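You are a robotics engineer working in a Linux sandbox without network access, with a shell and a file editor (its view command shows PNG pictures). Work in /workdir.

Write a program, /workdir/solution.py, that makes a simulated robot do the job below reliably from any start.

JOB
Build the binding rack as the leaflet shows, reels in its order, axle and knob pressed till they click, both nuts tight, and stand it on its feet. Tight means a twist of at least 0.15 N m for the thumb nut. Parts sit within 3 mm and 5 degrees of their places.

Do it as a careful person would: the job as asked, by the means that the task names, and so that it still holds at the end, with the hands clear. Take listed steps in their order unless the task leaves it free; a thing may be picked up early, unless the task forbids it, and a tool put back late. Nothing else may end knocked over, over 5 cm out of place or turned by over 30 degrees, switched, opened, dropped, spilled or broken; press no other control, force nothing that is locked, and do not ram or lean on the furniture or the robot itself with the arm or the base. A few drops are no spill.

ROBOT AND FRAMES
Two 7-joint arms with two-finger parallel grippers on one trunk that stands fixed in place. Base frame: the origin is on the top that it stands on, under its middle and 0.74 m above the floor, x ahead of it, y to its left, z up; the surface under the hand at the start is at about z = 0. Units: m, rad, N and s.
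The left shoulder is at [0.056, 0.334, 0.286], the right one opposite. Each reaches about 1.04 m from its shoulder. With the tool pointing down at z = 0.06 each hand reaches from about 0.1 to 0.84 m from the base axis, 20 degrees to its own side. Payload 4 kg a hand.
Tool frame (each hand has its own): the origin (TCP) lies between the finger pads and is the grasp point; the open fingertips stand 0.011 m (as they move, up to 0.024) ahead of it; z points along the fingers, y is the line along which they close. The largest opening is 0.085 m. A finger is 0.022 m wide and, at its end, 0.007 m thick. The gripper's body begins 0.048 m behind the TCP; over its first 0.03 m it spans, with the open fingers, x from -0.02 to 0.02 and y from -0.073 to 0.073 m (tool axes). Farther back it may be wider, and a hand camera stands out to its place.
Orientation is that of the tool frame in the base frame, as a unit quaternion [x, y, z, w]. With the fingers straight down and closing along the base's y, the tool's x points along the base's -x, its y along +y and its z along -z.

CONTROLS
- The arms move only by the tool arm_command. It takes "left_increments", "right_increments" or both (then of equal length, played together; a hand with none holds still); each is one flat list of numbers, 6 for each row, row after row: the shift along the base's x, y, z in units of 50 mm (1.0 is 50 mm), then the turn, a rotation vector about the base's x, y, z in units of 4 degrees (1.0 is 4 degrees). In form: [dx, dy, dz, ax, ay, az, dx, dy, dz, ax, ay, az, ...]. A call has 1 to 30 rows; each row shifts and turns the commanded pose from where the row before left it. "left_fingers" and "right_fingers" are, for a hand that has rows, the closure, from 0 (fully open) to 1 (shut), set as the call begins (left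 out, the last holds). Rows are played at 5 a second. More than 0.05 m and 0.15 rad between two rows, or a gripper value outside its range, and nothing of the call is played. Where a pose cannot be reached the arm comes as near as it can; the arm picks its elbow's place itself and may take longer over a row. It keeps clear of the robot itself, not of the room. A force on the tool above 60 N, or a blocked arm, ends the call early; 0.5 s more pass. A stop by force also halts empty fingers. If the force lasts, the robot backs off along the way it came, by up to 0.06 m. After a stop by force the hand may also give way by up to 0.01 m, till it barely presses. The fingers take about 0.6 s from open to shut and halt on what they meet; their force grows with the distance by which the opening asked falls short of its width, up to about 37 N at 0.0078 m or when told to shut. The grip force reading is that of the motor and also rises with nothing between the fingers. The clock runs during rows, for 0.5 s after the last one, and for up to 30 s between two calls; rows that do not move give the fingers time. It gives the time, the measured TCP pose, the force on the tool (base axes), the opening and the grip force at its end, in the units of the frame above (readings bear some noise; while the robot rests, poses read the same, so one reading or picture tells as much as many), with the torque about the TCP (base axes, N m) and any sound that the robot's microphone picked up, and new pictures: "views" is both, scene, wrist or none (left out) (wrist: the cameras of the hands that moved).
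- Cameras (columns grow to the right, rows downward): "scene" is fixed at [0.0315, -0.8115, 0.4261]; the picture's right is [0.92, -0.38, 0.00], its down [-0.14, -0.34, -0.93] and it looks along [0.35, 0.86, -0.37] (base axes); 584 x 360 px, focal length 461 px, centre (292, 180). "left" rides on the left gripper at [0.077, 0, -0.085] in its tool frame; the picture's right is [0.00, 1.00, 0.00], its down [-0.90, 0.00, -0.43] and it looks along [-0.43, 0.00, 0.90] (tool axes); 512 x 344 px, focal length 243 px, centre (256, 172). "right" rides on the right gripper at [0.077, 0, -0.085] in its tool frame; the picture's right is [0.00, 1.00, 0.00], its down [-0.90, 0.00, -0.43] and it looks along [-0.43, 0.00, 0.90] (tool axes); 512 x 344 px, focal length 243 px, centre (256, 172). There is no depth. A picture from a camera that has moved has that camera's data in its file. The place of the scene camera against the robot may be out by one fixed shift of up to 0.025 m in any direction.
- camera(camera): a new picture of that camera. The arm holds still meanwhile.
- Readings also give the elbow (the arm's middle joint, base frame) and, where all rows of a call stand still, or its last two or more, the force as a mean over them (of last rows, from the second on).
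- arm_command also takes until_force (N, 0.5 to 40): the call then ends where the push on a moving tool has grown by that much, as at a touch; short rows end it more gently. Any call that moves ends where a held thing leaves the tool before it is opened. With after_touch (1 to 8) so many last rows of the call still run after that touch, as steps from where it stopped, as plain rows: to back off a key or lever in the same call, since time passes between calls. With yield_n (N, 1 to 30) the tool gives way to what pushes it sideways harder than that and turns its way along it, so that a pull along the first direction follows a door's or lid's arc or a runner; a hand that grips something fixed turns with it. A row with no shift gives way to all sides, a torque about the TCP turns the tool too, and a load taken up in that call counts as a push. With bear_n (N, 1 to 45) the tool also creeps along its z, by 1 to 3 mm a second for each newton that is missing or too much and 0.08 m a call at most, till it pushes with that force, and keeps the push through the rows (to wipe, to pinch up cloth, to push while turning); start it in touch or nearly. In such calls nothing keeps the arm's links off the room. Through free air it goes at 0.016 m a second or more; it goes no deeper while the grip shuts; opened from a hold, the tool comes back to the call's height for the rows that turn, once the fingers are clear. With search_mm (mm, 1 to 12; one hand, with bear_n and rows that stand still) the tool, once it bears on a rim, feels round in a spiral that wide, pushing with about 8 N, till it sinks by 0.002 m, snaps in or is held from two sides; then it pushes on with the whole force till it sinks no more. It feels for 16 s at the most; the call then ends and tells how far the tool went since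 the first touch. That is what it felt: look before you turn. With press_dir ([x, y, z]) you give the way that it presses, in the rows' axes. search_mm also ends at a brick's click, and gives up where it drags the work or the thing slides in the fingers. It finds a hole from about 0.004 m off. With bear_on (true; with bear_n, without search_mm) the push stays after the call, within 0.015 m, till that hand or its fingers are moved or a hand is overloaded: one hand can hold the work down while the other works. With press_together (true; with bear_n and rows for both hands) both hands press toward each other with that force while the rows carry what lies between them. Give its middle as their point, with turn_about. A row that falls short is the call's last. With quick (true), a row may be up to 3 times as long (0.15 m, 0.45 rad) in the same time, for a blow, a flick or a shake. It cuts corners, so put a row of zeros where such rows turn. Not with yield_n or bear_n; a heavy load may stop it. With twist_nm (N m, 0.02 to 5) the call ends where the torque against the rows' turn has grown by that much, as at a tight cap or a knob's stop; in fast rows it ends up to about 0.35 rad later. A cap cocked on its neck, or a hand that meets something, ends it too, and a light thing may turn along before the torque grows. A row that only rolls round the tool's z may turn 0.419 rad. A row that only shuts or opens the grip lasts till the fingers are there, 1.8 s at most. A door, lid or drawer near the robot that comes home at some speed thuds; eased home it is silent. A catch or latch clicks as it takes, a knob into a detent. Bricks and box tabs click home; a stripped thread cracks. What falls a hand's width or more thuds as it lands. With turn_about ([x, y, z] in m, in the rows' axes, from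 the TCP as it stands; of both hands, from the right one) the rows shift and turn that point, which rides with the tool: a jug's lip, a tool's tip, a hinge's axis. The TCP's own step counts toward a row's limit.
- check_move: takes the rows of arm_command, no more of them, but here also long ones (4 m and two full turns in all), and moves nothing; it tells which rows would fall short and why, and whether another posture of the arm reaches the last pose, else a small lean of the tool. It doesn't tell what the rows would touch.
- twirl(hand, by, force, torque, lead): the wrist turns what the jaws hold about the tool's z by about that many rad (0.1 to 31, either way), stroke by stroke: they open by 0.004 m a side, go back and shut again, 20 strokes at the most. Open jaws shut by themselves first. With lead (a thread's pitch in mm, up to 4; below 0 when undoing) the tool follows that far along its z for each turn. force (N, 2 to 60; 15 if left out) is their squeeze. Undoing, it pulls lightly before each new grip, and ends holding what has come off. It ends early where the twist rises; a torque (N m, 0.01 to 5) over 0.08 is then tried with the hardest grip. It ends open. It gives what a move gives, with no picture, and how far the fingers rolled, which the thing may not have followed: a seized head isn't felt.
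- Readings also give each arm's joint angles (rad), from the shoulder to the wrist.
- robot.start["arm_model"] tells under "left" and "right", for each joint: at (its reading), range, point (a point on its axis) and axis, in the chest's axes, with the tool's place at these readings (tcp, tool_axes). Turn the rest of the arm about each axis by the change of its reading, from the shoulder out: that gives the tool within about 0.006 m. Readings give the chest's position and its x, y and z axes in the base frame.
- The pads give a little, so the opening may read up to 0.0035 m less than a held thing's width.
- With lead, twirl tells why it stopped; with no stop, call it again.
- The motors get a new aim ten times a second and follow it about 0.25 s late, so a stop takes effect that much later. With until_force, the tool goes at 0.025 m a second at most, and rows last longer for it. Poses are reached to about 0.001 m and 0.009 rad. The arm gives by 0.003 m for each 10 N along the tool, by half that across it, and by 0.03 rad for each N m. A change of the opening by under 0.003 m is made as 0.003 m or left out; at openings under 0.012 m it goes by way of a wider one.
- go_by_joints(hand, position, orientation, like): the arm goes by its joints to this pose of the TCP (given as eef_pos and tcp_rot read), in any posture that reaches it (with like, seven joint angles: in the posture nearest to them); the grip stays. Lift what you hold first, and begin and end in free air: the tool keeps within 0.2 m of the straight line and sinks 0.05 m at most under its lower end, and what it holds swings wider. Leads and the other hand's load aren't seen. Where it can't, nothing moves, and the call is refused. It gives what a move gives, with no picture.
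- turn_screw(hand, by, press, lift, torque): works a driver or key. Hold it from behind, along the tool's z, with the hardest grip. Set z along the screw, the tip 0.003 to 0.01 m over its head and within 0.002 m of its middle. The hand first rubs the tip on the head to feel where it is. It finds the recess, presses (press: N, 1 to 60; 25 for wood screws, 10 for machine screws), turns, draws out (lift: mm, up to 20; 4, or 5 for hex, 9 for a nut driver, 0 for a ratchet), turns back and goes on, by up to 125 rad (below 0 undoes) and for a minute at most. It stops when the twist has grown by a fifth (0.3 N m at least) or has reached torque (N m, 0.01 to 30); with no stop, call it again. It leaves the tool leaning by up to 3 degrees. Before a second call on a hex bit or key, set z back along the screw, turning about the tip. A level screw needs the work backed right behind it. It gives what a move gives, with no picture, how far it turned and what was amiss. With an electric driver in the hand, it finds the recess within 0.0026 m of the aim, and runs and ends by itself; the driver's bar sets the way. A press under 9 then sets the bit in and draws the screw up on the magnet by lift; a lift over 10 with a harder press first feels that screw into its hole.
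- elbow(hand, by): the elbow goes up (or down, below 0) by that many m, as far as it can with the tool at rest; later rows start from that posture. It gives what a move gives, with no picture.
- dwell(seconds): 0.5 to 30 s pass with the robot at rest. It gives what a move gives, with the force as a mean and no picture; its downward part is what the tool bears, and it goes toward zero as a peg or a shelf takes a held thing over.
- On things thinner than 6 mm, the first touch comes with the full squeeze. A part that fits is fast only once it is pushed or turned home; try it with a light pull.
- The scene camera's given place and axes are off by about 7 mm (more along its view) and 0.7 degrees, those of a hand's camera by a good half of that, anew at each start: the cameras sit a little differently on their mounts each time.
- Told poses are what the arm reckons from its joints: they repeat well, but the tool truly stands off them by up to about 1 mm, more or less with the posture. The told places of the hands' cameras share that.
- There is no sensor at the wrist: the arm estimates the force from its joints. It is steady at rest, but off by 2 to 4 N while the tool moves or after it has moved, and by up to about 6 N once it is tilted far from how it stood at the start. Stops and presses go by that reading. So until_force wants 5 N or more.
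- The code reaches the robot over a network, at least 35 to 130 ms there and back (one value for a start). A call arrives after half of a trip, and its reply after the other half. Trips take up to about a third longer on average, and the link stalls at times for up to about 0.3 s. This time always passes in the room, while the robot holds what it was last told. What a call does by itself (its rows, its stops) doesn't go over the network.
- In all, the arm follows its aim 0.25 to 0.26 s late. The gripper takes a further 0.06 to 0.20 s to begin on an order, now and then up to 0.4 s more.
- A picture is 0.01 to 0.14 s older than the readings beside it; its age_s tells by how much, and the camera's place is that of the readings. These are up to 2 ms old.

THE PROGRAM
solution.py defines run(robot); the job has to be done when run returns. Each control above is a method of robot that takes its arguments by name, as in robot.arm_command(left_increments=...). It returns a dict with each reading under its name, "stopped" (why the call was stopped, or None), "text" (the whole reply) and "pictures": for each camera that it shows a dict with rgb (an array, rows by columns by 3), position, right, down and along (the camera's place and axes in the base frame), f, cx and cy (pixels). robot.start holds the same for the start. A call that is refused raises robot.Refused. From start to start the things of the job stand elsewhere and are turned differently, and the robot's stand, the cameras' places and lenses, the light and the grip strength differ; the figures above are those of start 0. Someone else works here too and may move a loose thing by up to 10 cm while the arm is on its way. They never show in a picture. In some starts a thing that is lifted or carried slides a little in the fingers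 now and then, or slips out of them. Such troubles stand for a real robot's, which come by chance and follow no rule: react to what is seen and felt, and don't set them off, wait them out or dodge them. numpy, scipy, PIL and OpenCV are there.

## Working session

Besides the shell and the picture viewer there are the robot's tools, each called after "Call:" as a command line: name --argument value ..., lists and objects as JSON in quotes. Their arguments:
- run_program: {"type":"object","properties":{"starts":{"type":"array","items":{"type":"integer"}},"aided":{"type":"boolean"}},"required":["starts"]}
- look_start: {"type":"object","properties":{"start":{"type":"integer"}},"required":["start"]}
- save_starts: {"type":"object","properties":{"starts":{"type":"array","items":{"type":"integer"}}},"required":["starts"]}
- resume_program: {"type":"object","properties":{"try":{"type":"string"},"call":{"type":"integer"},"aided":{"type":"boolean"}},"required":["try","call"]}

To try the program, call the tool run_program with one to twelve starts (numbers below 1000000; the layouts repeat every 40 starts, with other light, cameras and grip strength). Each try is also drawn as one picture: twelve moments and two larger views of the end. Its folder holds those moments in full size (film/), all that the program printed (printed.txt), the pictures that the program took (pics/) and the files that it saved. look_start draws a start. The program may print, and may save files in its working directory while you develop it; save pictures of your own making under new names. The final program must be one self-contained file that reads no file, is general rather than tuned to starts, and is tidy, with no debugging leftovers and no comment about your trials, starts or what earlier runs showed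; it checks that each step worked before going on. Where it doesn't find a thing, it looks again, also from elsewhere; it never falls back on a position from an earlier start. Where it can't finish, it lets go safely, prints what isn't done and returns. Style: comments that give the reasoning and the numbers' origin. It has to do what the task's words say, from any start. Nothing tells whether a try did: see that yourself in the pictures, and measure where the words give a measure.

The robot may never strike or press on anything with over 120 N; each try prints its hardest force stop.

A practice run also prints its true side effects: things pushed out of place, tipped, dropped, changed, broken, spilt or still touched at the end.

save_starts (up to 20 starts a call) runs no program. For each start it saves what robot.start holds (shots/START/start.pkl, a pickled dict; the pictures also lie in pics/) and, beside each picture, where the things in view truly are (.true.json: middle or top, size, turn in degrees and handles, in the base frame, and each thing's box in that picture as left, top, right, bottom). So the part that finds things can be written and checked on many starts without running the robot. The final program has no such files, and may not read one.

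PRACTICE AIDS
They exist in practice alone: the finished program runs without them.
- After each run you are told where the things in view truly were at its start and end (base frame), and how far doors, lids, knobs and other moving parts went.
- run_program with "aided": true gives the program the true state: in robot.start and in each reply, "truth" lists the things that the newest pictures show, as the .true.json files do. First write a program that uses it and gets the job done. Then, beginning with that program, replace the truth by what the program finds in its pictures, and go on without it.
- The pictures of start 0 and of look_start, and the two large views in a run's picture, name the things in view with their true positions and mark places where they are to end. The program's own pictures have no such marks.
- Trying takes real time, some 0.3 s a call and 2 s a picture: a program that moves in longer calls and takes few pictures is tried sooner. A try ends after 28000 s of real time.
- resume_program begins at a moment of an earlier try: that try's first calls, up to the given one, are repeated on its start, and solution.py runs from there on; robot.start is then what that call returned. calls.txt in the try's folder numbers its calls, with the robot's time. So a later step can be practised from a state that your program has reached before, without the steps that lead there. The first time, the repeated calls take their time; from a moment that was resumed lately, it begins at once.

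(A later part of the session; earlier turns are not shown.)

View /workdir/runs/036_start165/film.png

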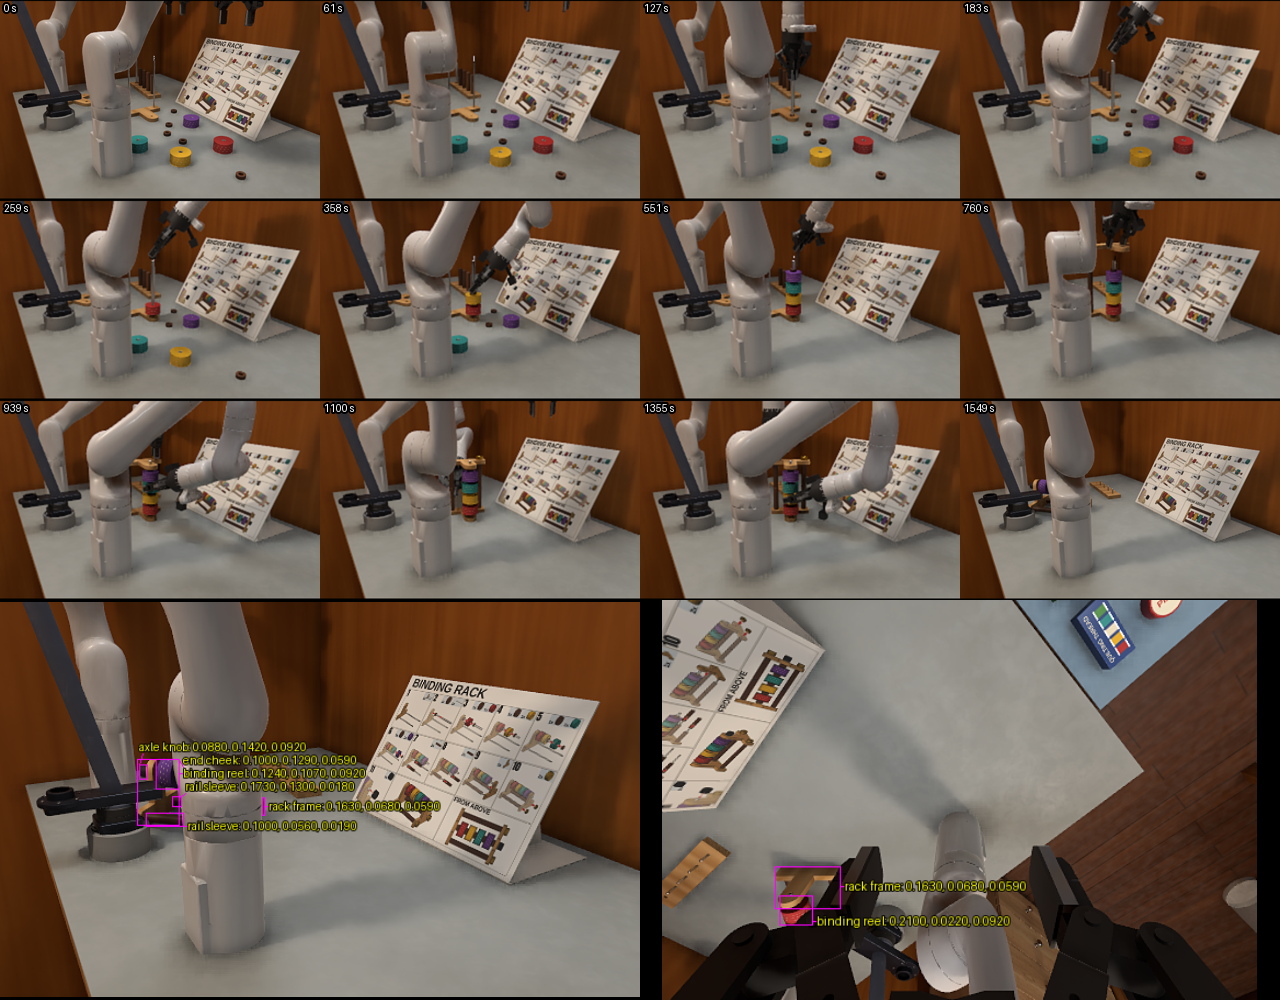

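```bash
cd /workdir && grep -v "^## ckpt" runs/036_start165/dev.txt | grep -n "PRINT" | cut -c1-200; grep -v "^## ckpt" runs/036_start165/dev.txt | grep -B28 -A12 -m1 "PRINT.*held thing" | cut -c1-230
```

```text
527:PRINT Mishap: the left hand was stopped in row 2 (left hand): the held thing left the tool; the commanded pose is now the measured one
553:PRINT Mishap: the frame is no longer where it was
738:PRINT Mishap: the left hand was stopped in row 2 (left hand): the held thing left the tool; the commanded pose is now the measured one
753:PRINT Mishap: the frame has been moved
792:PRINT Mishap: the fingers did not close on the knob
884:PRINT The rack is built and stands on its feet.
  547 t932 r1537 arm_c l 3  [ 0.3505 -0.039   0.2308] F [ 0.6 -1.6  0. ] w 0.0399  
  549 t934 r1546 arm_c l 1 {'left_fingers': 1.0} [ 0.3504 -0.039   0.232 ] F [ 0.5 -1.2  0.1] w 0.0257  
  551 t939 r1607 arm_c l 13 {'twist_nm': 0.6} [ 0.351 -0.039  0.23 ] F [ 0.8 -0.7 -0.2] w 0.024  
  552 t940 r1613 arm_c l 1 {'left_fingers': 0.53} [ 0.351 -0.039  0.23 ] F [ 1.  -1.4 -0.3] w 0.0399  
  553 t944 r1616 arm_c l 13  [ 0.3505 -0.0391  0.2298] F [ 0.  -0.8  0.9] w 0.0399  
  554 t945 r1617 arm_c l 3  [ 0.3503 -0.0389  0.2307] F [0.3 0.4 0.5] w 0.0399  
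  556 t947 r1623 arm_c l 1 {'left_fingers': 1.0} [ 0.3504 -0.0389  0.2306] F [0.6 0.1 0.6] w 0.0257  
  558 t952 r1688 arm_c l 13 {'twist_nm': 0.6} [ 0.3511 -0.0388  0.2287] F [1.5 0.9 0.8] w 0.024  
  559 t954 r1694 arm_c l 1 {'left_fingers': 0.53} [ 0.3502 -0.0396  0.2294] F [ 0.9 -0.5  0.2] w 0.0399  
  560 t958 r1697 arm_c l 13  [ 0.3499 -0.0395  0.2293] F [ 1.2 -0.8  0.5] w 0.0399  
  561 t960 r1708 arm_c r 1 {'right_fingers': 1.0} [ 0.3006 -0.1241  0.1258] F [-0.1  0.8 -0.5] w 0.0541  
  562 t961 r1719 arm_c l 3  [ 0.3505 -0.0391  0.2304] F [ 1.4 -1.3  0.2] w 0.0399  
  564 t963 r1737 arm_c l 1 {'left_fingers': 0.79} [ 0.3508 -0.039   0.2305] F [ 1.3 -0.9  0.7] w 0.0257  
  566 t965 r1756 arm_c l 2  [ 0.3502 -0.0385  0.2304] F [-0.7 -0.2  4.7] w 0.0257  
  567 t966 r1767 arm_c l 2  [ 0.3512 -0.0389  0.2305] F [0.8 0.3 5.1] w 0.0257  
  568 t967 r1778 arm_c l 2  [ 0.3514 -0.0392  0.2304] F [ 3.8 -0.4  3.3] w 0.0257  
  569 t968 r1789 arm_c l 2  [ 0.3512 -0.0393  0.2303] F [3. 0. 2.] w 0.0257  
  570 t969 r1802 arm_c l 2  [ 0.3514 -0.0388  0.2301] F [2.1 0.6 3. ] w 0.0257  
  571 t970 r1813 arm_c l 2  [ 0.3519 -0.0386  0.2301] F [ 5.2 -0.4  2.5] w 0.0257  
  572 t971 r1826 arm_c l 2  [ 0.3523 -0.0378  0.2299] F [4.1 1.7 2.7] w 0.0257  
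  573 t972 r1838 arm_c l 2  [ 0.3531 -0.038   0.2302] F [4.6 1.9 1.8] w 0.0257  
  574 t973 r1848 arm_c l 2  [ 0.3537 -0.0377  0.2301] F [5.8 2.  2.3] w 0.026  
  575 t974 r1859 arm_c l 2  [ 0.3542 -0.0361  0.2305] F [5.6 4.3 2.7] w 0.0248  
  576 t975 r1868 arm_c l 2  [ 0.3559 -0.0354  0.2306] F [7.8 4.  4.7] w 0.024  
  577 t976 r1877 arm_c l 2  [ 0.3561 -0.0349  0.2309] F [9.1 4.9 5.1] w 0.0245  
  578 t977 r1889 arm_c l 2  [ 0.358  -0.0332  0.2315] F [10.5  9.1  6.3] w 0.0216  
  579 t979 r1901 arm_c l 2  [ 0.3596 -0.0327  0.2325] F [13.4 11.8  7.9] w 0.0201  
  580 t980 r1914 arm_c l 2  [ 0.3612 -0.0314  0.2317] F [ 2.2  0.3 -0.6] w 0.0184  ['stopped in row 2 (left hand): the held thing left the tool; the commanded pose is now the measured one']
PRINT Mishap: the left hand was stopped in row 2 (left hand): the held thing left the tool; the commanded pose is now the measured one
  581 t981 r1920 arm_c l 1 {'left_fingers': 0.53} [ 0.3607 -0.0317  0.2316] F [ 1.1 -0.8  0. ] w 0.0399  
  582 t983 r1932 arm_c l 7  [ 0.361  -0.0319  0.2813] F [ 1.1 -0.8 -0.3] w 0.0399  
  583 t990 r1966 arm_c l 30  [ 0.3552 -0.0379  0.2809] F [ 1.6 -1.   0.1] w 0.0399  
  584 t992 r1979 arm_c l 10  [ 0.3532 -0.0401  0.2805] F [0.5 0.  0.5] w 0.0399  
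  585 t994 r1983 arm_c r 1 {'right_fingers': 0.18} [ 0.2944 -0.1279  0.1266] F [0.9 0.5 0.3] w 0.07  
  586 t996 r1984 arm_c r 8  [ 0.3218 -0.2238  0.1672] F [-0.6  2.6 -0.7] w 0.07  
    screw_plans -> [(np.float64(0.57), 'right', 4.5), (np.float64(0.77), 'right', 4.5), (np.float64(1.29), 'left', 4.5), (np.float64(3.24), 'left', 4.5)] cpu 1
  587 t1002 r1989 go_by l   [0.3099 0.3301 0.4501] F [ 1.2 -0.7 -0.3] w 0.0399 dq 0.03 
  588 t1003 r1989 go_by r   [ 0.3232 -0.2235  0.167 ] F [ 0.1  1.2 -0.4] w 0.07 dq 0.01 
== reach_round right lean 68 [-0.0015  0.0083  0.1257] cost 0.03 route 3 frame [ 0.3007 -0.1148 -0.    ] yaw -178
    OFF v590 spacer ring [0.29, -0.107, 0.141] tilt 0 nearest spacer [11. -8.  1.]  
    OFF v590 binding reel [0.29, -0.108, 0.042] tilt 0 nearest red reel [11. -7. -0.]  
```

```bash
cd /workdir && cat src/j_rack.py src/k_job.py
```

```text
# ------------------------------------------------------------------- handling the rack itself
# Seats on the frame. The axle's collar ends 3 mm over the board; a spacer and a reel add 40 mm.
AXLE_SEAT = Pose((BOARD - AXLE_STUB) * Z)
SPACER_SEATS = [Pose((BOARD + COLLAR_H + 0.04 * k) * Z) for k in range(5)]
REEL_SEATS = [seat.raised(TURNED['spacer'][1]) for seat in SPACER_SEATS[:4]]
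SLEEVE_SEATS = [Pose(rod + (BOARD + k * TURNED['sleeve'][1]) * Z) for k in (0, 1) for rod in RODS]
CHEEK_SEAT = Pose((BOARD + 2 * TURNED['sleeve'][1]) * Z)
NUT_SEATS = [Pose(rod + CHEEK_SEAT.p + BOARD * Z) for rod in RODS]
KNOB_SEAT = CHEEK_SEAT.raised(BOARD)
NUT_TURNS = 6    # from where its thread catches down to the cheek: 6 mm at a pitch of 1 mm


def side_grips(kind, point, headings, leans, **options):
    """Grips on the rack by a hand that leans over to one of these headings (degrees)."""
    return [Grip(kind, lean, point, toward + 180 * (lean < 0), **options) for toward in headings for lean in leans]


# Grips in the frame's own axes. A reel is held from the stem's side, a sleeve from outside.
REEL_GRIPS = [grip for seat in REEL_SEATS[1:3]
              for grip in side_grips('reel', seat.p, range(0, 181, 20), (55, 68, -55, -68), low=0.001)]
SLEEVE_GRIPS = [side_grips('sleeve', rod + 0.05 * Z, range(first, first + 161, 20), (55, 68, -55, -68), low=0.01)
                for rod, first in zip(RODS, (130, -110))]
BAR_GRIPS = [grip for sign in (-1, 1) for grip in side_grips(
    'frame', (0.06 * sign, RODS[0, 1], 0), [90 - 90 * sign], (38, 48, -62), width=BAR_TOP - FOOT)]
STEM_GRIPS = [grip for y in (-0.035, -0.01) for grip in side_grips(
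    'frame', y * Y, [90], (0, 20, 40, -1, -20, -40, -60), width=2 * STEM_HALF)]
ROD_GRIPS = [Grip('rod', lean, rod, side, low=low) for rod in RODS for side in range(0, 360, 30)
             for lean, low in ((0, 0.165), (38, 0.10))]
NUT_GRIP = Grip('nut', 0, low=0.0045)
# The finished rack hangs level from the middle of its end cheek.
TOP_GRIPS = [Grip('cheek', lean, CHEEK_SEAT.p - 0.035 * Y, side, 2 * STEM_HALF)
             for lean in (0, 20, -20) for side in (90, -90)]


def tipped(pose, degrees):
    """The rack's pose when it is tipped over its feet's edge; at 90 it stands on them."""
    return pose @ Pose(FOOT * Y, turn(X, np.radians(degrees))) @ Pose(-FOOT * Y)


class RackHandler(Handler):
    """Holds, shifts and tips the frame with all that is on it, and turns the nuts."""

    @property
    def frame(self):
        return self.all('frame')[0]

    def route_ways(self, hand, grips, route):
        """Ways that come straight in to a grip, take the frame through some poses, and go out again."""
        options = []
        for grip in grips:
            out = grip.pose @ Pose(-0.11 * Z)
            options.append((0, [route[0] @ out] + [pose @ grip.pose for pose in route] + [route[-1] @ out], grip))
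        room = dict(opening=grips[0].opening, others=self.at_home(other(hand)))
        clear = self.room(hand, **room).line_clearance(*sample_lines([poses[:2] for _, poses, _ in options]))
        return self.ways(hand, [option for option, gap in zip(options, clear) if gap > 0],
                         without=self.frame, **room)

    def moves(self, grips, route, limit=np.inf):
        """The best ways of either hand, up to a cost, to take the frame along a route if nothing stands on that."""
        others = [self.fixtures, spheres_of(t for t in self.things if self.frame not in (t, t.carrier))]
        for a, b in zip(route, route[1:]):
            for share in np.linspace(0, 1, 2 + int(np.dot(a.distance(b), (1, 0.15)) / 0.02))[1:]:
                with supposing(self.frame, a.toward(b, share)):
                    places = spheres_of([self.frame])[:, :2]
                    if room_taken(self.frame, others, 0.002) or (places > self.corner - 0.02).any() \
                            or (places < self.corner - (BENCH_DEPTH, BENCH_WIDTH) + 0.05).any():
                        return []
        ways = [way for hand in HANDS for way in self.route_ways(hand, grips, route) if way.cost < limit]
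        return list(itertools.islice(filter(self.leads_to, sorted(ways, key=lambda way: way.cost)[:6]), 2))

    def reach_round(self, way):
        """From the start of a way, measure the rack and put the open fingers round it."""
        hand, grip, expected = way.hand, way.tag, self.frame.pose
        self.measure(self.look(hand), self.frame)
        if np.dot(self.frame.pose.distance(expected), (1, 0.1)) > 0.012:
            raise Trouble('the frame has been moved')
        at = self.frame.pose @ grip.pose
        self.way_out[hand] = grip.opening, 0, at @ Pose(-0.11 * Z)
        self.move(hand, at @ Pose(-0.06 * Z))
        if self.move(hand, at, step=0.005, touch=TOUCH + 3):
            self.frame.lost = True
            raise Trouble('the fingers met something at the frame')
        self.settle(hand, at)

    def move_rack(self, ways):
        """Take the frame along its route by the best way that a path leads to; False if none."""
        way = next(filter(self.approach, ways), None)
        if not way:
            return False
        hand, grip = way.hand, way.tag
        self.reach_round(way)
        self.close_on(hand, self.frame, grip)
        self.held[hand], self.hold[hand] = self.frame, grip.pose.inverse()
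        # The rack's small correction since the planning applies to its whole route.
        correction = self.pose(hand) @ way.poses[1].inverse()
        correction = lying(flat(correction.p), correction.yaw)
        try:
            for pose in way.poses[2:-2]:
                self.move(hand, correction @ pose, step=0.01)
            self.move(hand, (correction @ way.poses[-2]).raised(0.002), step=0.01)
            self.move(hand, self.pose(hand).raised(-0.006), step=0.002, touch=TOUCH + 3)
        except Trouble:
            self.frame.lost = True
            raise
        finally:
            self.held[hand] = None
            self.way_out[hand] = grip.opening, 0, self.pose(hand) @ Pose(-0.11 * Z)
        self.frame.pose = correction @ way.poses[-2] @ grip.pose.inverse()
        self.withdraw(hand)
        self.measure(self.look(hand), self.frame)
        return True

    def shifts(self, pose):
        """Ways to bring the lying frame to a pose.

        Bare or finished it is carried just over the bench or what lies on that, so that a
        slip does no harm. With loose parts on it, it is slid.
        """
        start, riders = self.frame.pose, self.frame.riders
        carries = [] if riders else itertools.product((STEM_GRIPS, ROD_GRIPS), (0.006, 0.04))
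        for grips, lift in [(TOP_GRIPS, 0.006)] if riders and riders[-1].kind == 'knob' else carries:
            route = [start] + [start.toward(pose, share).raised(lift) for share in (0, 0.5, 1)] + [pose]
            if ways := self.moves(grips, route):
                return ways
        return self.moves(BAR_GRIPS, [start, pose])

    def tippings(self, limit):
        return self.moves(REEL_GRIPS, [tipped(self.frame.pose, degrees) for degrees in range(0, 91, 15)], limit)

    def screw_plans(self, nut):
        """(cost, way to hold the rack, ways to turn the nut with the other hand).

        On its own the rack turns along before a nut is tight. A hold on a reel or on the
        other rod keeps it back. A stroke of three quarters of a turn is best: what the nut
        sits off the pads' middle then lies across them, and the next grip takes it out.
        """
        plans, options = [], []
        for stroke, spin in itertools.product((4.5, 3.0, 1.5), spins('nut')[::2]):
            at = nut.pose @ spin @ NUT_GRIP.pose
            rolled = [at @ lying(0 * Z, stroke * k / 3) for k in range(4)]
            options.append((0.5 * (4.5 - stroke), [at.raised(0.05)] + rolled, stroke))
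        far_rod = int(np.linalg.norm(nut.seat.p[:2] - RODS[:, :2], axis=1).argmax())
        for hand in HANDS:
            holds = [way for grips in (REEL_GRIPS, SLEEVE_GRIPS[far_rod])
                     for way in self.route_ways(hand, grips, [self.frame.pose])]
            tried = []
            for hold in sorted(holds, key=lambda way: way.cost + self.slipperiness(way, nut)):
                if len(tried) < 6 and all(np.linalg.norm(hold.poses[0].p - p) > 0.06 for p in tried):
                    tried.append(hold.poses[0].p)
                    body = self.arms[hand].body(hold.q_end, hold.tag.opening) + [0, 0, 0, 0.01]
                    turns = self.ways(other(hand), options, opening=NUT_GRIP.opening, mate=self.frame, others=body)
                    plans += [(hold.cost + way.cost, hold, turns) for way in turns[:1]]
        return sorted(plans, key=lambda plan: plan[0] + self.slipperiness(plan[1], nut))

    @staticmethod
    def slipperiness(hold, nut):
        """A cost for a hold that the rack, turning about the nut, would slide along and not push on."""
        tool = hold.poses[1]
        return 1.5 * (tool.R[:, 1] @ unit(flat(tool.p - nut.pose.p))) ** 2

    def screw(self, nut, plans):
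        """Turn a nut down and tighten it by the best plan that paths lead to; False if none."""
        for _, hold, turns in plans[:4]:
            if not self.approach(hold):
                continue
            self.reach_round(hold)
            hand = other(hold.hand)
            self.set_opening(hand, NUT_GRIP.opening)
            way = self.reach(turns)
            if way:
                self.measure(self.look(hand), self.frame)
                at = Pose(nut.pose.at(NUT_GRIP.pose.p), way.poses[1].R)
                self.way_out[hand] = NUT_GRIP.opening, way.poses[0].p[2], way.poses[0]
                if self.move(hand, at, step=0.005, touch=TOUCH + 3):
                    raise Trouble('the fingers met something at the nut')
                self.turn_tight(hand, nut, at, way.tag, hold)
                self.withdraw(hand)
                self.go_home(hand)
            self.withdraw(hold.hand)
            if way:
                return True
        return False

    def turn_tight(self, hand, nut, at, stroke, hold):
        """Spin a nut down and tighten it, in strokes that begin at the pose at.

        While it runs freely the other hand stays open, so that the rack can centre itself
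        under the turning fingers.
        """
        stopped = None
        while not stopped and nut.turned + stroke < (NUT_TURNS - 0.2) * 2 * np.pi:
            with self.stroke(hand, nut, at, 0):
                stopped = self.roll(hand, stroke, twist_nm=0.6)
        self.close_on(hold.hand, self.frame, hold.tag)
        while not self.wrench(hand, nut, at, stroke):
            if nut.turned > (NUT_TURNS + 3) * 2 * np.pi:
                nut.lost = True
                raise Trouble('the nut turns and turns without getting tight')
        if nut.turned < (NUT_TURNS - 0.5) * 2 * np.pi:
            raise Trouble('the nut sticks before it is down')

    def wrench(self, hand, nut, at, stroke):
        """One slow stroke on a nut; tells whether that got it tight.

        The arm's torque reading is too rough to tell. But the nut is an octagon, so fingers
        that turn further than it are forced apart by its corners. Asked for 6 mm less than
        its width they squeeze with 28 N, and on flats 10 mm long it takes 0.28 N m to force
        them, and more with friction. The job asks for 0.15 N m.
        """
        with self.stroke(hand, nut, at, 0.018):
            least = self.opening(hand)
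            for _ in range(int(stroke / 0.2)):
                if stopped := self.roll(hand, 0.2):
                    raise Trouble(f'the {hand} hand was {stopped}')
                least = min(least, self.opening(hand))
                if self.opening(hand) > least + 0.00055:
                    return True
        return False

    @contextlib.contextmanager
    def stroke(self, hand, nut, at, opening):
        """Grip a nut for turning; afterwards count its turn, let go and roll back."""
        self.settle(hand, at)
        self.close_on(hand, nut, NUT_GRIP, opening)
        # A light push makes the thread catch, and leaves room for the nut's way down.
        self.rows(hand, [[0, 0, -0.0015, 0, 0, 0]])
        yield
        rolled = (at.yaw - self.pose(hand).yaw + 0.1) % (2 * np.pi) - 0.1
        nut.turned += rolled
        self.set_opening(hand, NUT_GRIP.opening)
        self.roll(hand, -rolled)


# ---------------------------------------------------------------------------------- the job
STACK = [('spacer', SPACER_SEATS[0])] + [
    step for k in range(4) for step in (('reel', REEL_SEATS[k]), ('spacer', SPACER_SEATS[k + 1]))]
STEPS = ([('axle', AXLE_SEAT)] + STACK + [('sleeve', seat) for seat in SLEEVE_SEATS]
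         + [('cheek', CHEEK_SEAT)] + [('nut', seat) for seat in NUT_SEATS] + [('knob', KNOB_SEAT)])
THREAD = 0.019           # length of a rod's thread, at whose end a part can rest on the shank
# How far over its seat a part may stop and be let go. A nut sinks 6 mm before its thread
# catches. The cheek has to be past the rods' shoulders, 8 mm over its seat.
SLACK = {'axle': 0.008, 'cheek': 0.004, 'nut': 0.0102, 'knob': 0.007}
# Where else over its seat a part can come to rest on its shaft.
PERCHES = {'nut': (0.003, 0.0065), 'knob': (0.002,), 'axle': (0.003,)}
# How hard a push fit is pressed while it is held. At about 27 N it slides between the pads,
# and then the palm pushes the axle on; the knob is better finished with the fingertips.
PRESS_IN_GRIP = {'axle': 50, 'knob': 27}
TRIES = 10


class Job(RackHandler):
    def __init__(self, robot):
        super().__init__(robot)
        self.done = 0            # how many steps are finished
        self.tight = set()       # the nuts that have been tightened
        self.cleared = set()     # things that were moved out of the way for the task at hand

    @property
    def push_fits(self):
        return [part for part in self.frame.riders if part.kind in PRESS_IN_GRIP]

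    def place_for(self, step):
        kind, seat = STEPS[step]
        return Place(self.frame, seat, AXLE_STUB if kind == 'axle' else TIP_Z - seat.p[2], SLACK.get(kind, 0.008))

    def parts_for(self, step):
        kind, seat = STEPS[step]
        colour = self.order[REEL_SEATS.index(seat)] if kind == 'reel' else None
        return [part for part in self.all(kind) if part.colour == colour and part not in self.frame.riders[:step]]

    def likely_places(self, thing):
        """Where a lost thing may well be, as (carrier or None, seat).

        The rack lies or stands; a part may have slid down its shaft or back into the holder.
        """
        if thing is self.frame:
            degrees = np.degrees(np.arccos(np.clip(thing.pose.R[2, 2], -1, 1)))
            poses = [tipped(thing.pose, end - degrees) for end in (0, 90)]
            return [(None, pose.raised(z - pose.p[2])) for pose, z in zip(poses, (0, -FOOT))]
        seats = [(place.carrier, place.seat) for place in self.holder_places(thing)]
        if self.done < len(STEPS) and thing in self.parts_for(self.done):
< truncated lines 282-286 >
...ved = [(thing.carrier, thing.seat)] if thing.carrier or thing.pose.p[2] < 0.002 else []
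        return unmoved + [(carrier, seat) for carrier, seat in seats
                          if np.hypot(*(carrier.pose.at(seat.p) - thing.pose.p)[:2]) < 0.1]

    def find_lost(self):
        """Find what is astray, carriers first. One search may show that more is missing."""
        for _ in self.things:
            lost = [thing for thing in self.things if thing.lost]
            if not lost:
                return
            thing = max(lost, key=lambda thing: len(thing.riders))
            self.find(thing, self.likely_places(thing))
        raise Trouble('things keep going astray')

    def spare_places(self, thing, hold, opening):
        """Yield places to be rid of a part that is held like this.

        It is to stand on the bench, or else to lie there so that it can be taken up for its
        seat, or to go back into the holder. Failing all that, it goes down just as it sits
        in the fingers. A few mm are left for fingertips that reach past it.
        """
        def on_bench(attitudes, yaws):
            return [Place(None, spot @ lying(0.004 * Z, np.radians(yaw)) @ attitude, slack=0.03)
                    for spot, attitude, yaw in itertools.product(spots, attitudes, yaws)]

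        kind, spots, tool = thing.kind, self.free_poses(thing)[:8], Pose(R=tool_axes(0))
        if kind != 'axle':
            yield from on_bench([Pose(), flipped(Pose(), thing)][:1 if kind in ('knob', 'cheek') else 2], [0])
        if kind != 'cheek':
            yield from self.handiest(thing, on_bench(resting_poses(kind, True)[:1], range(0, 360, 30)))
        yield from self.holder_places(thing)
        lowest = min(box_corners(tool @ pose, half)[:, 2].min() for pose, half in hand_boxes(opening) + thing.boxes(hold))
        yield from on_bench([tool.raised(-lowest) @ hold], range(0, 360, 120))

    def handiest(self, thing, places):
        """Of places for a part to lie in, those from which it can be brought to its seat, the best first."""
        seat = self.place_for(next(k for k in range(self.done, len(STEPS)) if thing in self.parts_for(k)))
        with supposing(thing, places[0].seat):
            usable = [(put.cost, hand, grip) for hand, grip in itertools.product(HANDS, grips(thing, (38, 48)))
                      for put in self.put_ways(hand, thing, grip.pose.inverse(), grip.opening, seat)[:1]]
        costs = {}
        for place, (cost, hand, grip) in itertools.product(places, usable):
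            with supposing(thing, place.seat):
                for way in self.take_ways(hand, thing, grip)[:1]:
                    costs[place] = min(costs.get(place, np.inf), cost + way.cost)
        # If it has been laid down before to no avail, the next best place gets its turn.
        return np.roll(sorted(costs, key=costs.get), min(0, 1 - thing.rescues))

    def put_down(self, hand):
        """Get rid of the held part, and see how it comes to lie."""
        thing = self.held[hand]
        load = thing, self.hold[hand], thing.gripped + SPARE_OPENING
        self.go_home(other(hand))
        place = next((place for place in self.spare_places(*load) if self.reach(self.put_ways(hand, *load, place)[:2])), None)
        if place:
            self.lower(hand, place)
        else:
            # With no way to anywhere better, it is set on whatever is under it.
            top = self.pose(hand)
            self.way_out[hand] = load[2], top.p[2], top
            self.move(hand, top.raised(-top.p[2]), step=0.005, touch=TOUCH)
            place = Place(None, thing.pose)
        self.let_go(hand, place)
        if not place.carrier:
            self.find(thing)

    def rescue(self, thing):
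        """Take a part out of an awkward spot, and put it in the open; False if no grip serves."""
        thing.rescues += 1
        touching = {t.carrier or t for t in self.things
                    if t is not thing and t.kind != 'leaflet' and room_taken(thing, [t], 0.005)}
        hand = self.fetch((thing, way) for way in self.rescue_ways(thing))
        if hand:
            # What it was caught on may have come along for a bit.
            view = self.look(hand)
            for near in touching:
                self.measure(view, near)
            self.put_down(hand)
        return bool(hand)

    def relocate(self, thing, poses, wanted):
        """Move a thing to the first of these poses that it can get to and where wanted() holds."""
        for pose in poses:
            place = Place(None, pose)
            if thing is self.frame:
                ways = self.shifts(pose)
            else:
                ways = list(itertools.islice(self.plans([thing], place), 2))
            with supposing(thing, pose):
                if not (ways and wanted()):
                    continue
            if thing is self.frame:
                if self.move_rack(ways):
                    return True
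            elif hand := self.fetch(ways):
                self.lower(hand, place)
                self.let_go(hand, place)
                return True
        return False

    def make_room(self, wanted, things):
        """Move one of these things, or of their neighbours, to where wanted() holds.

        Grips with room to spare come first. If no single move does it, a neighbour is
        cleared away to give the next try more room.
        """
        def helps(thing, pose):
            with supposing(thing, pose):
                return wanted()

        def spots(thing):
            return self.free_poses(thing)[:60 if thing.kind in BOARDS else 6]

        neighbours = self.neighbours(things)
        culprits = things[:1] + [thing for thing in neighbours if helps(thing, Pose((-2, 0, 0)))]
        if (any(self.relocate(thing, spots(thing), wanted) for thing in culprits)
                or any(thing is not self.frame and any(helps(thing, pose) for pose in spots(thing)[:2])
                       and self.rescue(thing) for thing in culprits)
                or any(self.relocate(thing, spots(thing), wanted) for thing in things[1:])):
            return
        for thing in neighbours:
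            away = [pose for pose in self.free_poses(thing)
                    if all(np.linalg.norm(pose.p - near.middle) > 0.25 for near in things)]
            if thing not in self.cleared and self.relocate(thing, away[:6], lambda: True):
                return self.cleared.add(thing)
        raise NoRoom(things)

    def workable(self):
        """Whether, with the frame where it is, a hand gets to each seat and to both nuts with ease."""
        before = [(thing, thing.carrier, thing.seat) for thing in self.things if thing.carrier is not self.frame]
        try:
            for step in range(self.done, len(STEPS)):
                place, part = self.place_for(step), self.parts_for(step)[0]
                part.put_on(self.frame, place.seat)
                if part.kind == 'nut':
                    costs = (cost - 1 for cost, *_ in self.screw_plans(part))
                else:
                    costs = (way.cost for grip in grips(part, USUAL_LEANS.get(part.kind, (38, 0))) for hand in HANDS
                             for way in self.put_ways(hand, part, grip.pose.inverse(), grip.opening, place))
                if not any(cost < EASY for cost in costs):
                    return False
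            return True
        finally:
            for thing, carrier, seat in before:
                thing.put_on(carrier, seat)

    def neighbours(self, things):
        """The loose things near these, the nearest first."""
        loose = {t: min(np.linalg.norm(flat(t.middle - thing.middle)) for thing in things) for t in self.things
                 if t.carrier is None and t.kind not in ('leaflet', 'holder', 'axle') and t not in things}
        return sorted((t for t in loose if loose[t] < 0.3), key=loose.get)

    def install(self):
        """Put the next part on."""
        place, parts = self.place_for(self.done), self.parts_for(self.done)
        if any(part.carrier is self.frame and part.seat.distance(place.seat)[0] < place.slack for part in parts):
            return
        hand = next((hand for hand in HANDS if self.held[hand] in parts), None)
        for _ in range(5):
            hand = hand or self.fetch(self.plans(parts, place))
            if hand:
                part = self.held[hand]
                part.turned = 0.0
                self.lower(hand, place)
                if part.kind in PRESS_IN_GRIP:
                    self.press(hand, len(self.push_fits) + 1, PRESS_IN_GRIP[part.kind])
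                return self.let_go(hand, place)
            self.make_room(lambda: any(self.plans(parts, place)),
                           [part for part in parts if part.carrier is None][:1] + [self.frame])
        raise Trouble(f'the {parts[0].name} cannot be taken as its seat requires')

    def press_home(self):
        """If a push fit has not clicked, or has come out again, press on the topmost one with shut fingertips."""
        wanted, part = len(self.push_fits), self.push_fits[-1]
        if self.clicks >= wanted:
            return
        top = part.pose.at((0, 0, part.height)) + (finger_reach(0) + 0.025) * Z
        ways = []
        for hand in HANDS:
            poses = [Pose(top, tool_axes(side)) for side in np.radians(np.arange(0, 360, 30))]
            ways += self.ways(hand, [(0, [pose.raised(0.03), pose.raised(-0.025)], None) for pose in poses],
                              opening=0.0, mate=self.frame, others=self.at_home(other(hand)))
        for way in sorted(ways, key=lambda way: way.cost)[:6]:
            hand = way.hand
            self.go_home(other(hand))
            if self.reach([way]):
                self.measure(self.look(hand), self.frame)
                self.set_opening(hand, 0)
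                self.way_out[hand] = 0, way.poses[0].p[2], way.poses[0]
                self.settle(hand, Pose(flat(part.pose.p) + top[2] * Z, way.poses[0].R))
                touched = self.move(hand, self.pose(hand).raised(-0.032), step=0.004, touch=TOUCH)
                if touched:
                    self.press(hand, wanted)
                # Short of home it stands at least 2 mm higher. If it is down, its click went unheard.
                if self.clicks < wanted and not (touched and self.pose(hand).p[2] < top[2] - 0.024):
                    part.lost = True
                    raise Trouble(f'the {part.name} did not click')
                self.heard['snap'] += wanted - self.clicks
                self.withdraw(hand)
                return
        raise Trouble(f'no free way leads to the top of the {part.name}')

    def tighten(self, nut):
        for _ in range(3):
            if self.screw(nut, self.screw_plans(nut)):
                return
            self.make_room(lambda: self.screw_plans(nut), [self.frame])
        raise Trouble('the hands find no room to tighten a nut')

    def step(self):
        """Put the next part on, and make it fast if it is one of those. The last step stands the rack up."""
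        if self.done == len(STEPS):
            self.stand_up()
        else:
            self.install()
            part = self.frame.riders[self.done]
            if part.kind == 'nut' and part not in self.tight:
                self.tighten(part)
                self.tight.add(part)
            self.press_home()
        self.done += 1

    def stand_up(self):
        """Tip the rack onto its feet, first turning it to where an arm can do that with ease."""
        for limit in EASY * np.array([1, 1.5, 2, 3]):
            if self.frame.fallen:
                return
            self.press_home()
            if self.move_rack(self.tippings(limit)):
                return
            with contextlib.suppress(NoRoom):
                self.make_room(lambda: self.tippings(limit), [self.frame])
        raise Trouble('the hands find no room to stand the rack up')

    def sort_out(self):
        """Make a fresh start: hands out of close quarters and empty, all things found and in the open."""
        for hand in sorted(HANDS, key=lambda hand: -self.pose(hand).p[2]):
            self.withdraw(hand)
        self.find_lost()
        self.done = min(self.done, len(self.frame.riders))
        # The part that is due gets a second try before it is put down and taken anew.
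        due = self.parts_for(self.done) if len(self.frame.riders) == self.done < len(STEPS) else []
        for hand, thing in self.held.items():
            if thing and (thing not in due or thing.mishaps > 1):
                self.put_down(hand)
        for thing in self.things:
            if thing.askew and not any(self.held.values()):
                self.rescue(thing)

    def persist(self, task):
        """Do a task; after each mishap sort things out and go at it again."""
        self.cleared.clear()
        tries = 0
        while tries < TRIES:
            try:
                self.sort_out()
                return task()
            except (Trouble, self.robot.Refused) as mishap:
                print('Mishap:', mishap)
                tries += 1
                self.mishaps += 1
                for thing in filter(None, self.held.values()):
                    thing.mishaps += not self.frame.lost
                if isinstance(mishap, NoRoom):
                    # Only if things lie otherwise than thought can planning again help.
                    tries += 3
                    for thing in mishap.things:
                        thing.lost = True
        raise Trouble('that did not get better with more tries')

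    def prepare(self):
        """While the frame is bare and easy to carry, move it if it lies badly for the work to come."""
        for _ in range(4):
            if self.workable():
                return
            with contextlib.suppress(NoRoom):
                self.make_room(self.workable, [self.frame])

    def build(self):
        self.persist(self.prepare)
        while self.done <= len(STEPS):
            self.persist(self.step)

    def park(self):
        """Put down what the hands still hold and take them out of the way, as far as that works."""
        for action, hand in itertools.product((self.withdraw, self.put_down, self.go_home), HANDS):
            if self.homes and (self.held[hand] or action != self.put_down):
                with contextlib.suppress(Trouble, self.robot.Refused):
                    action(hand)


def run(robot):
    job = Job(robot)
    try:
        job.survey()
        job.build()
    except (Trouble, robot.Refused) as mishap:
        left = [kind for kind, _ in STEPS[job.done:]]
        print(f'Stopped: {mishap}. Not done:', ', '.join(left + ['standing the rack up']))
    else:
        print('The rack is built and stands on its feet.' if job.clicks >= len(job.push_fits) else
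              'The rack stands on its feet. Not done: the knob or the axle has come out again.')
    job.park()
```

```bash
cd /workdir && grep -v "^## ckpt" runs/036_start165/dev.txt | sed -n '553,625p' | grep -v "OFF\|measure\|refit" | cut -c1-170 | tail -50; echo ......; grep -v "^## ckpt" runs/036_start165/dev.txt | sed -n '715,800p' | grep -v "OFF" | cut -c1-170
```

```text
PRINT Mishap: the frame is no longer where it was
== find frame [ 0.3007 -0.1148 -0.    ] 2
  591 t1008 r1992 arm_c r 15  [ 0.3229 -0.223   0.2903] F [-0.9  1.5 -0.1] w 0.07  
  592 t1009 r1993 arm_c r 1 {'right_fingers': 0.0} [ 0.3229 -0.223   0.2901] F [-0.9  1.7 -0.1] w 0.0848  
  593 t1011 r1994 go_by r   [ 0.3135 -0.2147  0.3197] F [-0.2  0.5  0. ] w 0.0848 dq 0.00 
  594 t1012 r1995 go_by r   [ 0.3333 -0.1989  0.289 ] F [-0.5  0.4  1.2] w 0.0848 dq 0.00 
  595 t1014 r1996 go_by r   [ 0.3894 -0.1335  0.3134] F [0.4 0.8 1.5] w 0.0848 dq 0.05 
  598 t1018 r1999 go_by r   [ 0.3898 -0.0297  0.3135] F [ 0.9 -0.6  1.7] w 0.0848 dq 0.01 
  601 t1022 r2002 go_by r   [0.2998 0.0225 0.3138] F [ 1.2 -0.6  0.6] w 0.0848 dq 0.03 
    sightings v597 3 size 0.34 0.82 [ 0.299 -0.076  0.007] t0 | 0.48 [0.321 0.003 0.007] t0 cpu 3
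    find -> [ 0.2988 -0.0756  0.007 ] tilt 0  None est-true [-0.2  0.4  0.5] tilt 0 dyaw 0.0 cpu 4
== find nut [ 0.1301 -0.0244 -0.    ] 1
  604 t1029 r2012 go_by r   [0.0697 0.0102 0.2421] F [1.6 0.3 1.1] w 0.0848 dq 0.05 
  607 t1032 r2014 go_by r   [ 0.1361 -0.0376  0.2926] F [0.4 0.8 0.8] w 0.0848 dq 0.05 
  608 t1035 r2016 go_by r   [ 0.0694 -0.0595  0.2416] F [0.2 1.1 2.4] w 0.0848 dq 0.13 
  611 t1040 r2019 go_by r   [0.0979 0.0025 0.3116] F [-0.5 -0.3  0.4] w 0.0848 dq 0.04 
  612 t1043 r2021 go_by r   [0.1301 0.0445 0.2418] F [-0.5  0.4  0.9] w 0.0848 dq 0.01 
    sightings v606 3 size 0.34 0.90 [ 0.128 -0.026  0.006] t0 cpu 1
    find -> [ 0.1282 -0.0257  0.0065] tilt 0  None  cpu 2
    screw_plans -> [(np.float64(0.66), 'left', 4.5), (np.float64(1.16), 'right', 4.5), (np.float64(1.95), 'left', 4.5), (np.float64(1.32), 'right', 4.5)] cpu 2
  615 t1050 r2029 go_by r   [ 0.3714 -0.2185  0.3589] F [1.  0.7 1. ] w 0.0848 dq 0.06 
  616 t1052 r2031 go_by r   [ 0.2367 -0.507   0.4502] F [0.1 1.1 1. ] w 0.0848 dq 0.00 
  617 t1054 r2031 arm_c l 1 {'left_fingers': 0.62} [0.31 0.33 0.45] F [ 1.2 -0.8 -0.4] w 0.032  
  618 t1057 r2033 go_by l   [0.3199 0.058  0.1463] F [ 0.4 -2.5  1.5] w 0.032 dq 0.03 
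== reach_round left lean 55 [ 0.0482 -0.0845  0.0832] cost 0.23 route 3 frame [ 0.2898 -0.1094 -0.    ] yaw 164
  621 t1060 r2035 arm_c l 5  [0.2966 0.0292 0.1179] F [ 0.5 -1.3  0.1] w 0.032  
  622 t1063 r2038 arm_c l 15 {'until_force': 10.0} [ 0.2684 -0.0106  0.0826] F [ 0.3 -1.   1.4] w 0.032  
  623 t1065 r2038 arm_c l 3  [ 0.2677 -0.0115  0.0835] F [ 0.3 -1.2  1.3] w 0.032  
  625 t1066 r2039 arm_c l 2  [ 0.2681 -0.0103  0.0833] F [ 0.2 -1.3  1.4] w 0.032  
  627 t1068 r2041 arm_c r 1 {'right_fingers': 0.53} [ 0.2368 -0.5069  0.4502] F [0.4 0.9 1.1] w 0.0405  
......
  736 t1254 r2606 arm_c l 1 {'left_fingers': 0.53} [ 0.2609 -0.0236  0.2298] F [ 0.5 -0.8  0.7] w 0.0399  
  737 t1258 r2608 arm_c l 13  [ 0.2608 -0.0231  0.2293] F [ 0.6 -1.3  0.7] w 0.0399  
  738 t1260 r2609 arm_c l 3  [ 0.2608 -0.0243  0.2305] F [ 0.9 -1.1  0.5] w 0.0399  
  740 t1262 r2610 arm_c l 2  [ 0.2605 -0.0242  0.2305] F [ 1.1 -1.3  0.7] w 0.0399  
  742 t1263 r2615 arm_c l 1 {'left_fingers': 1.0} [ 0.2603 -0.024   0.2307] F [ 0.9 -1.   1.1] w 0.0257  
  744 t1268 r2656 arm_c l 13 {'twist_nm': 0.6} [ 0.2602 -0.0239  0.2289] F [ 1.4  0.  -0.7] w 0.024  
  745 t1269 r2664 arm_c l 1 {'left_fingers': 0.53} [ 0.2602 -0.0239  0.2289] F [ 1.3 -1.3 -0.7] w 0.0399  
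  746 t1274 r2671 arm_c l 13  [ 0.2604 -0.0241  0.2283] F [ 0.7 -1.4  0.2] w 0.0399  
  747 t1275 r2672 arm_c l 3  [ 0.2609 -0.0238  0.2311] F [ 0.7 -1.2 -0.7] w 0.0399  
  749 t1277 r2677 arm_c l 1 {'left_fingers': 1.0} [ 0.2606 -0.0234  0.231 ] F [-0.7 -0.1 -0.2] w 0.0257  
  751 t1282 r2722 arm_c l 13 {'twist_nm': 0.6} [ 0.2608 -0.0227  0.23  ] F [2.4 1.7 0.6] w 0.024  
  752 t1283 r2736 arm_c l 1 {'left_fingers': 0.53} [ 0.2604 -0.0231  0.2301] F [1.4 0.2 0.4] w 0.0399  
  753 t1287 r2786 arm_c l 13  [ 0.2604 -0.0235  0.2297] F [ 1.7 -0.8  0.5] w 0.0399  
  754 t1289 r2801 arm_c r 1 {'right_fingers': 1.0} [ 0.2909 -0.117   0.0867] F [0.3 0.  3.5] w 0.0541  
  755 t1290 r2813 arm_c l 3  [ 0.2607 -0.0237  0.2308] F [ 0.9 -0.7  0.8] w 0.0399  
  757 t1292 r2832 arm_c l 1 {'left_fingers': 0.79} [ 0.2607 -0.0237  0.2308] F [ 0.8 -0.7  1.8] w 0.0257  
  759 t1294 r2846 arm_c l 2  [ 0.2608 -0.0229  0.2308] F [1.4 0.3 1.8] w 0.0257  
  760 t1295 r2856 arm_c l 2  [ 0.2612 -0.0225  0.2307] F [1.3 2.1 3.2] w 0.026  
  761 t1296 r2868 arm_c l 2  [ 0.2605 -0.0217  0.2306] F [0.5 4.1 4.2] w 0.0257  
  762 t1297 r2879 arm_c l 2  [ 0.2601 -0.021   0.2306] F [0.1 4.2 4.4] w 0.0245  
  763 t1298 r2889 arm_c l 2  [ 0.2617 -0.0205  0.2309] F [1.9 5.7 4.8] w 0.0245  
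  764 t1300 r2904 arm_c l 2  [ 0.2602 -0.019   0.2309] F [-0.9  9.8  6. ] w 0.0204  
  765 t1301 r2923 arm_c l 2  [ 0.2605 -0.016   0.2306] F [-0.2  1.9  2.3] w 0.0189  ['stopped in row 2 (left hand): the held thing left the tool; the commanded pose is no
PRINT Mishap: the left hand was stopped in row 2 (left hand): the held thing left the tool; the commanded pose is now the measured one
  766 t1302 r2930 arm_c l 1 {'left_fingers': 0.53} [ 0.2601 -0.0169  0.2304] F [ 1.  -0.6  0.7] w 0.0396  
  767 t1304 r2941 arm_c l 7  [ 0.2611 -0.0174  0.2812] F [ 0.7 -0.6  0.4] w 0.0396  
  768 t1309 r2956 arm_c l 20  [ 0.2608 -0.0218  0.2812] F [ 1.4 -1.8 -0.2] w 0.0396  
  769 t1310 r2959 arm_c r 1 {'right_fingers': 0.18} [ 0.2928 -0.1214  0.0873] F [-1.5  1.   0. ] w 0.07  
  770 t1312 r2961 arm_c r 8  [ 0.3145 -0.2161  0.1269] F [ 0.2  2.1 -0.4] w 0.07  
    screw_plans -> [(np.float64(0.57), 'right', 4.5), (np.float64(0.67), 'right', 4.5), (np.float64(1.17), 'left', 4.5), (np.float64(1.56), 'left', 4.5)] cpu 2
  771 t1320 r2966 go_by l   [0.3105 0.3298 0.45  ] F [ 1.6 -0.9 -0.9] w 0.0396 dq 0.05 
  772 t1320 r2967 go_by r   [ 0.3148 -0.2171  0.1267] F [0.  2.3 0.3] w 0.07 dq 0.00 
== reach_round right lean 68 [-0.0042  0.0073  0.0857] cost 0.00 route 3 frame [ 0.2892 -0.1095 -0.    ] yaw 163
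    measure v774 frame True 371/0.47 371/0.49 378/0.70 moved [ 5.3 -3.  -0. ] turn [ 0.   0.  -7.6] est-true [-0.   0.1  0.5] tilt 0 dyaw -0.2
PRINT Mishap: the frame has been moved
    screw_plans -> [(np.float64(0.63), 'right', 4.5), (np.float64(0.66), 'right', 4.5), (np.float64(1.01), 'left', 4.5), (np.float64(2.67), 'left', 4.5)] cpu 1
  775 t1324 r2971 go_by r   [ 0.3384 -0.2101  0.1269] F [-0.3  1.5 -0.2] w 0.07 dq 0.01 
== reach_round right lean 68 [-0.0065  0.0054  0.0857] cost 0.05 route 3 frame [ 0.2904 -0.111  -0.    ] yaw 156
    measure v777 frame True 371/0.70 372/0.70 373/0.70 moved [ 0.1 -0.1 -0. ] turn [ 0.  -0.  -0.3] est-true [0.1 0.  0.5] tilt 0 dyaw -0.5
  778 t1327 r2974 arm_c r 5  [ 0.3179 -0.1686  0.1079] F [1.1 0.5 0.6] w 0.07  
  779 t1331 r2975 arm_c r 14 {'until_force': 10.0} [ 0.2941 -0.118   0.0868] F [ 0.  -0.4 -0.4] w 0.07  
  780 t1332 r2976 arm_c r 3  [ 0.2938 -0.119   0.0855] F [-0.2 -0.3  0.1] w 0.07  
  782 t1339 r2980 go_by l   [ 0.2738 -0.0224  0.2805] F [ 1.6 -1.4  0.3] w 0.0396 dq 0.02 
    measure v784 frame True 334/0.82 334/0.82 334/0.82 moved [ 0.4 -0.8 -0. ] turn [-0.  -0.   0.3] est-true [ 0.5 -0.7  0.5] tilt 0 dyaw -0.2
  785 t1343 r2982 arm_c l 13 {'until_force': 10.0} [ 0.2732 -0.0227  0.2309] F [ 1.  -1.   0.1] w 0.0396  
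  786 t1345 r2991 arm_c r 1 {'right_fingers': 1.0} [ 0.2938 -0.1191  0.0857] F [-0.3 -0.4  0.2] w 0.0556  
  787 t1346 r3000 arm_c l 3  [ 0.274  -0.0237  0.2302] F [ 0.8 -0.9  0.1] w 0.0396  
  789 t1348 r3014 arm_c l 2  [ 0.2737 -0.0231  0.2312] F [ 0.7 -1.3 -0.3] w 0.0396  
  791 t1350 r3029 arm_c l 1 {'left_fingers': 0.79} [ 0.2738 -0.0228  0.2312] F [ 0.8 -0.9 -0.3] w 0.0245  
  793 t1352 r3045 arm_c l 2  [ 0.2762 -0.0224  0.2308] F [3.8 0.  1. ] w 0.0245  
  794 t1353 r3061 arm_c l 2  [ 0.2758 -0.0226  0.2307] F [ 4.4 -0.9  1.6] w 0.0257  
  795 t1354 r3072 arm_c l 1 {'left_fingers': 0.53} [ 0.274  -0.0229  0.2298] F [ 1.5 -1.5 -0.5] w 0.0405  
  796 t1356 r3083 arm_c l 2  [ 0.2736 -0.0226  0.2293] F [ 1.6 -1.1  0.9] w 0.0405  
    wrench -> True turns 5.79 cpu 0
  797 t1358 r3103 arm_c l 7  [ 0.2739 -0.023   0.2816] F [ 1.6 -0.7 -0.1] w 0.0405  
  798 t1359 r3114 arm_c l 3  [ 0.2733 -0.0227  0.2803] F [ 1.6 -0.4  0.2] w 0.0405  
  799 t1364 r3170 go_by l   [0.3103 0.3301 0.4498] F [ 2.  -1.   0.6] w 0.0405 dq 0.01 
  800 t1366 r3176 arm_c r 1 {'right_fingers': 0.18} [ 0.2942 -0.1188  0.0855] F [-0.5  0.4 -0.5] w 0.0704  
  801 t1368 r3177 arm_c r 8  [ 0.338  -0.2114  0.1267] F [-1.2  1.9 -0.7] w 0.0704  
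  802 t1372 r3180 go_by r   [ 0.2363 -0.5068  0.4502] F [1.1 0.2 0.4] w 0.0704 dq 0.02 
  803 t1376 r3183 go_by l   [ 0.2205 -0.0432  0.2923] F [ 0.6  0.1 -0.1] w 0.0405 dq 0.04 
  804 t1378 r3184 go_by l   [ 0.1683 -0.1259  0.1589] F [ 1.5 -0.3  0.4] w 0.0405 dq 0.02 
== take knob [ 0.1683 -0.126   0.    ] left lean 0 side -75 cost 0.82
    measure v806 knob True 31/0.94 31/0.94 31/0.94 moved [ 1.6  0.3 -0. ] turn [0. 0. 0.] 
  807 t1380 r3186 arm_c l 7  [ 0.1698 -0.1252  0.0745] F [ 1.2 -0.8 -0.4] w 0.0405  
    measure v809 knob True 31/0.87 31/0.87 31/0.87 moved [-0.2  0.4 -0. ] turn [ 0. -0. -0.] 
  810 t1383 r3188 arm_c l 4  [ 0.1697 -0.1258  0.0415] F [ 1.  -1.2  0.5] w 0.0405  
  811 t1385 r3189 arm_c l 6 {'until_force': 10.0} [ 0.17   -0.1249  0.0288] F [ 0.5 -0.9  0. ] w 0.0405  
  812 t1386 r3190 arm_c l 3  [ 0.1693 -0.126   0.029 ] F [ 1.  -1.1  0. ] w 0.0405  
  814 t1388 r3191 arm_c l 2  [ 0.1702 -0.1246  0.0296] F [ 1.3 -0.7 -0.5] w 0.0405  
  816 t1390 r3192 arm_c l 2  [ 0.1695 -0.126   0.0287] F [ 1.4  0.2 -0.2] w 0.0405  
  818 t1391 r3193 arm_c l 2  [ 0.1704 -0.1249  0.0288] F [ 1.9 -0.7  0.2] w 0.0405  
  819 t1392 r3194 arm_c l 1 {'left_fingers': 1.0} [ 0.1704 -0.1249  0.0287] F [ 1.9 -0.7  0.2] w 0.0  
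PRINT Mishap: the fingers did not close on the knob
  820 t1394 r3195 arm_c l 1 {'left_fingers': 0.53} [ 0.1704 -0.1249  0.0286] F [ 2.  -0.6  0.3] w 0.0399  
  821 t1396 r3196 arm_c l 6  [ 0.1699 -0.1245  0.0752] F [ 1.9 -0.8 -0.3] w 0.0399  
  822 t1398 r3197 arm_c l 7  [ 0.1683 -0.1261  0.1592] F [ 1.3 -0.2 -0.7] w 0.0399  
== find knob [ 0.1698 -0.1253  0.    ] 1
  823 t1399 r3198 go_by l   [ 0.1686 -0.1263  0.2297] F [ 1.1 -0.2 -0.6] w 0.0399 dq 0.01 
  824 t1402 r3200 go_by l   [0.3553 0.0978 0.3559] F [ 1.8 -1.3 -1.1] w 0.0399 dq 0.02 
  825 t1404 r3201 go_by l   [0.3097 0.3301 0.4503] F [ 0.5  0.  -0.4] w 0.0399 dq 0.05 
  826 t1405 r3202 arm_c r 1 {'right_fingers': 0.0} [ 0.2365 -0.5068  0.4502] F [0.4 0.5 0.7] w 0.0852  
```

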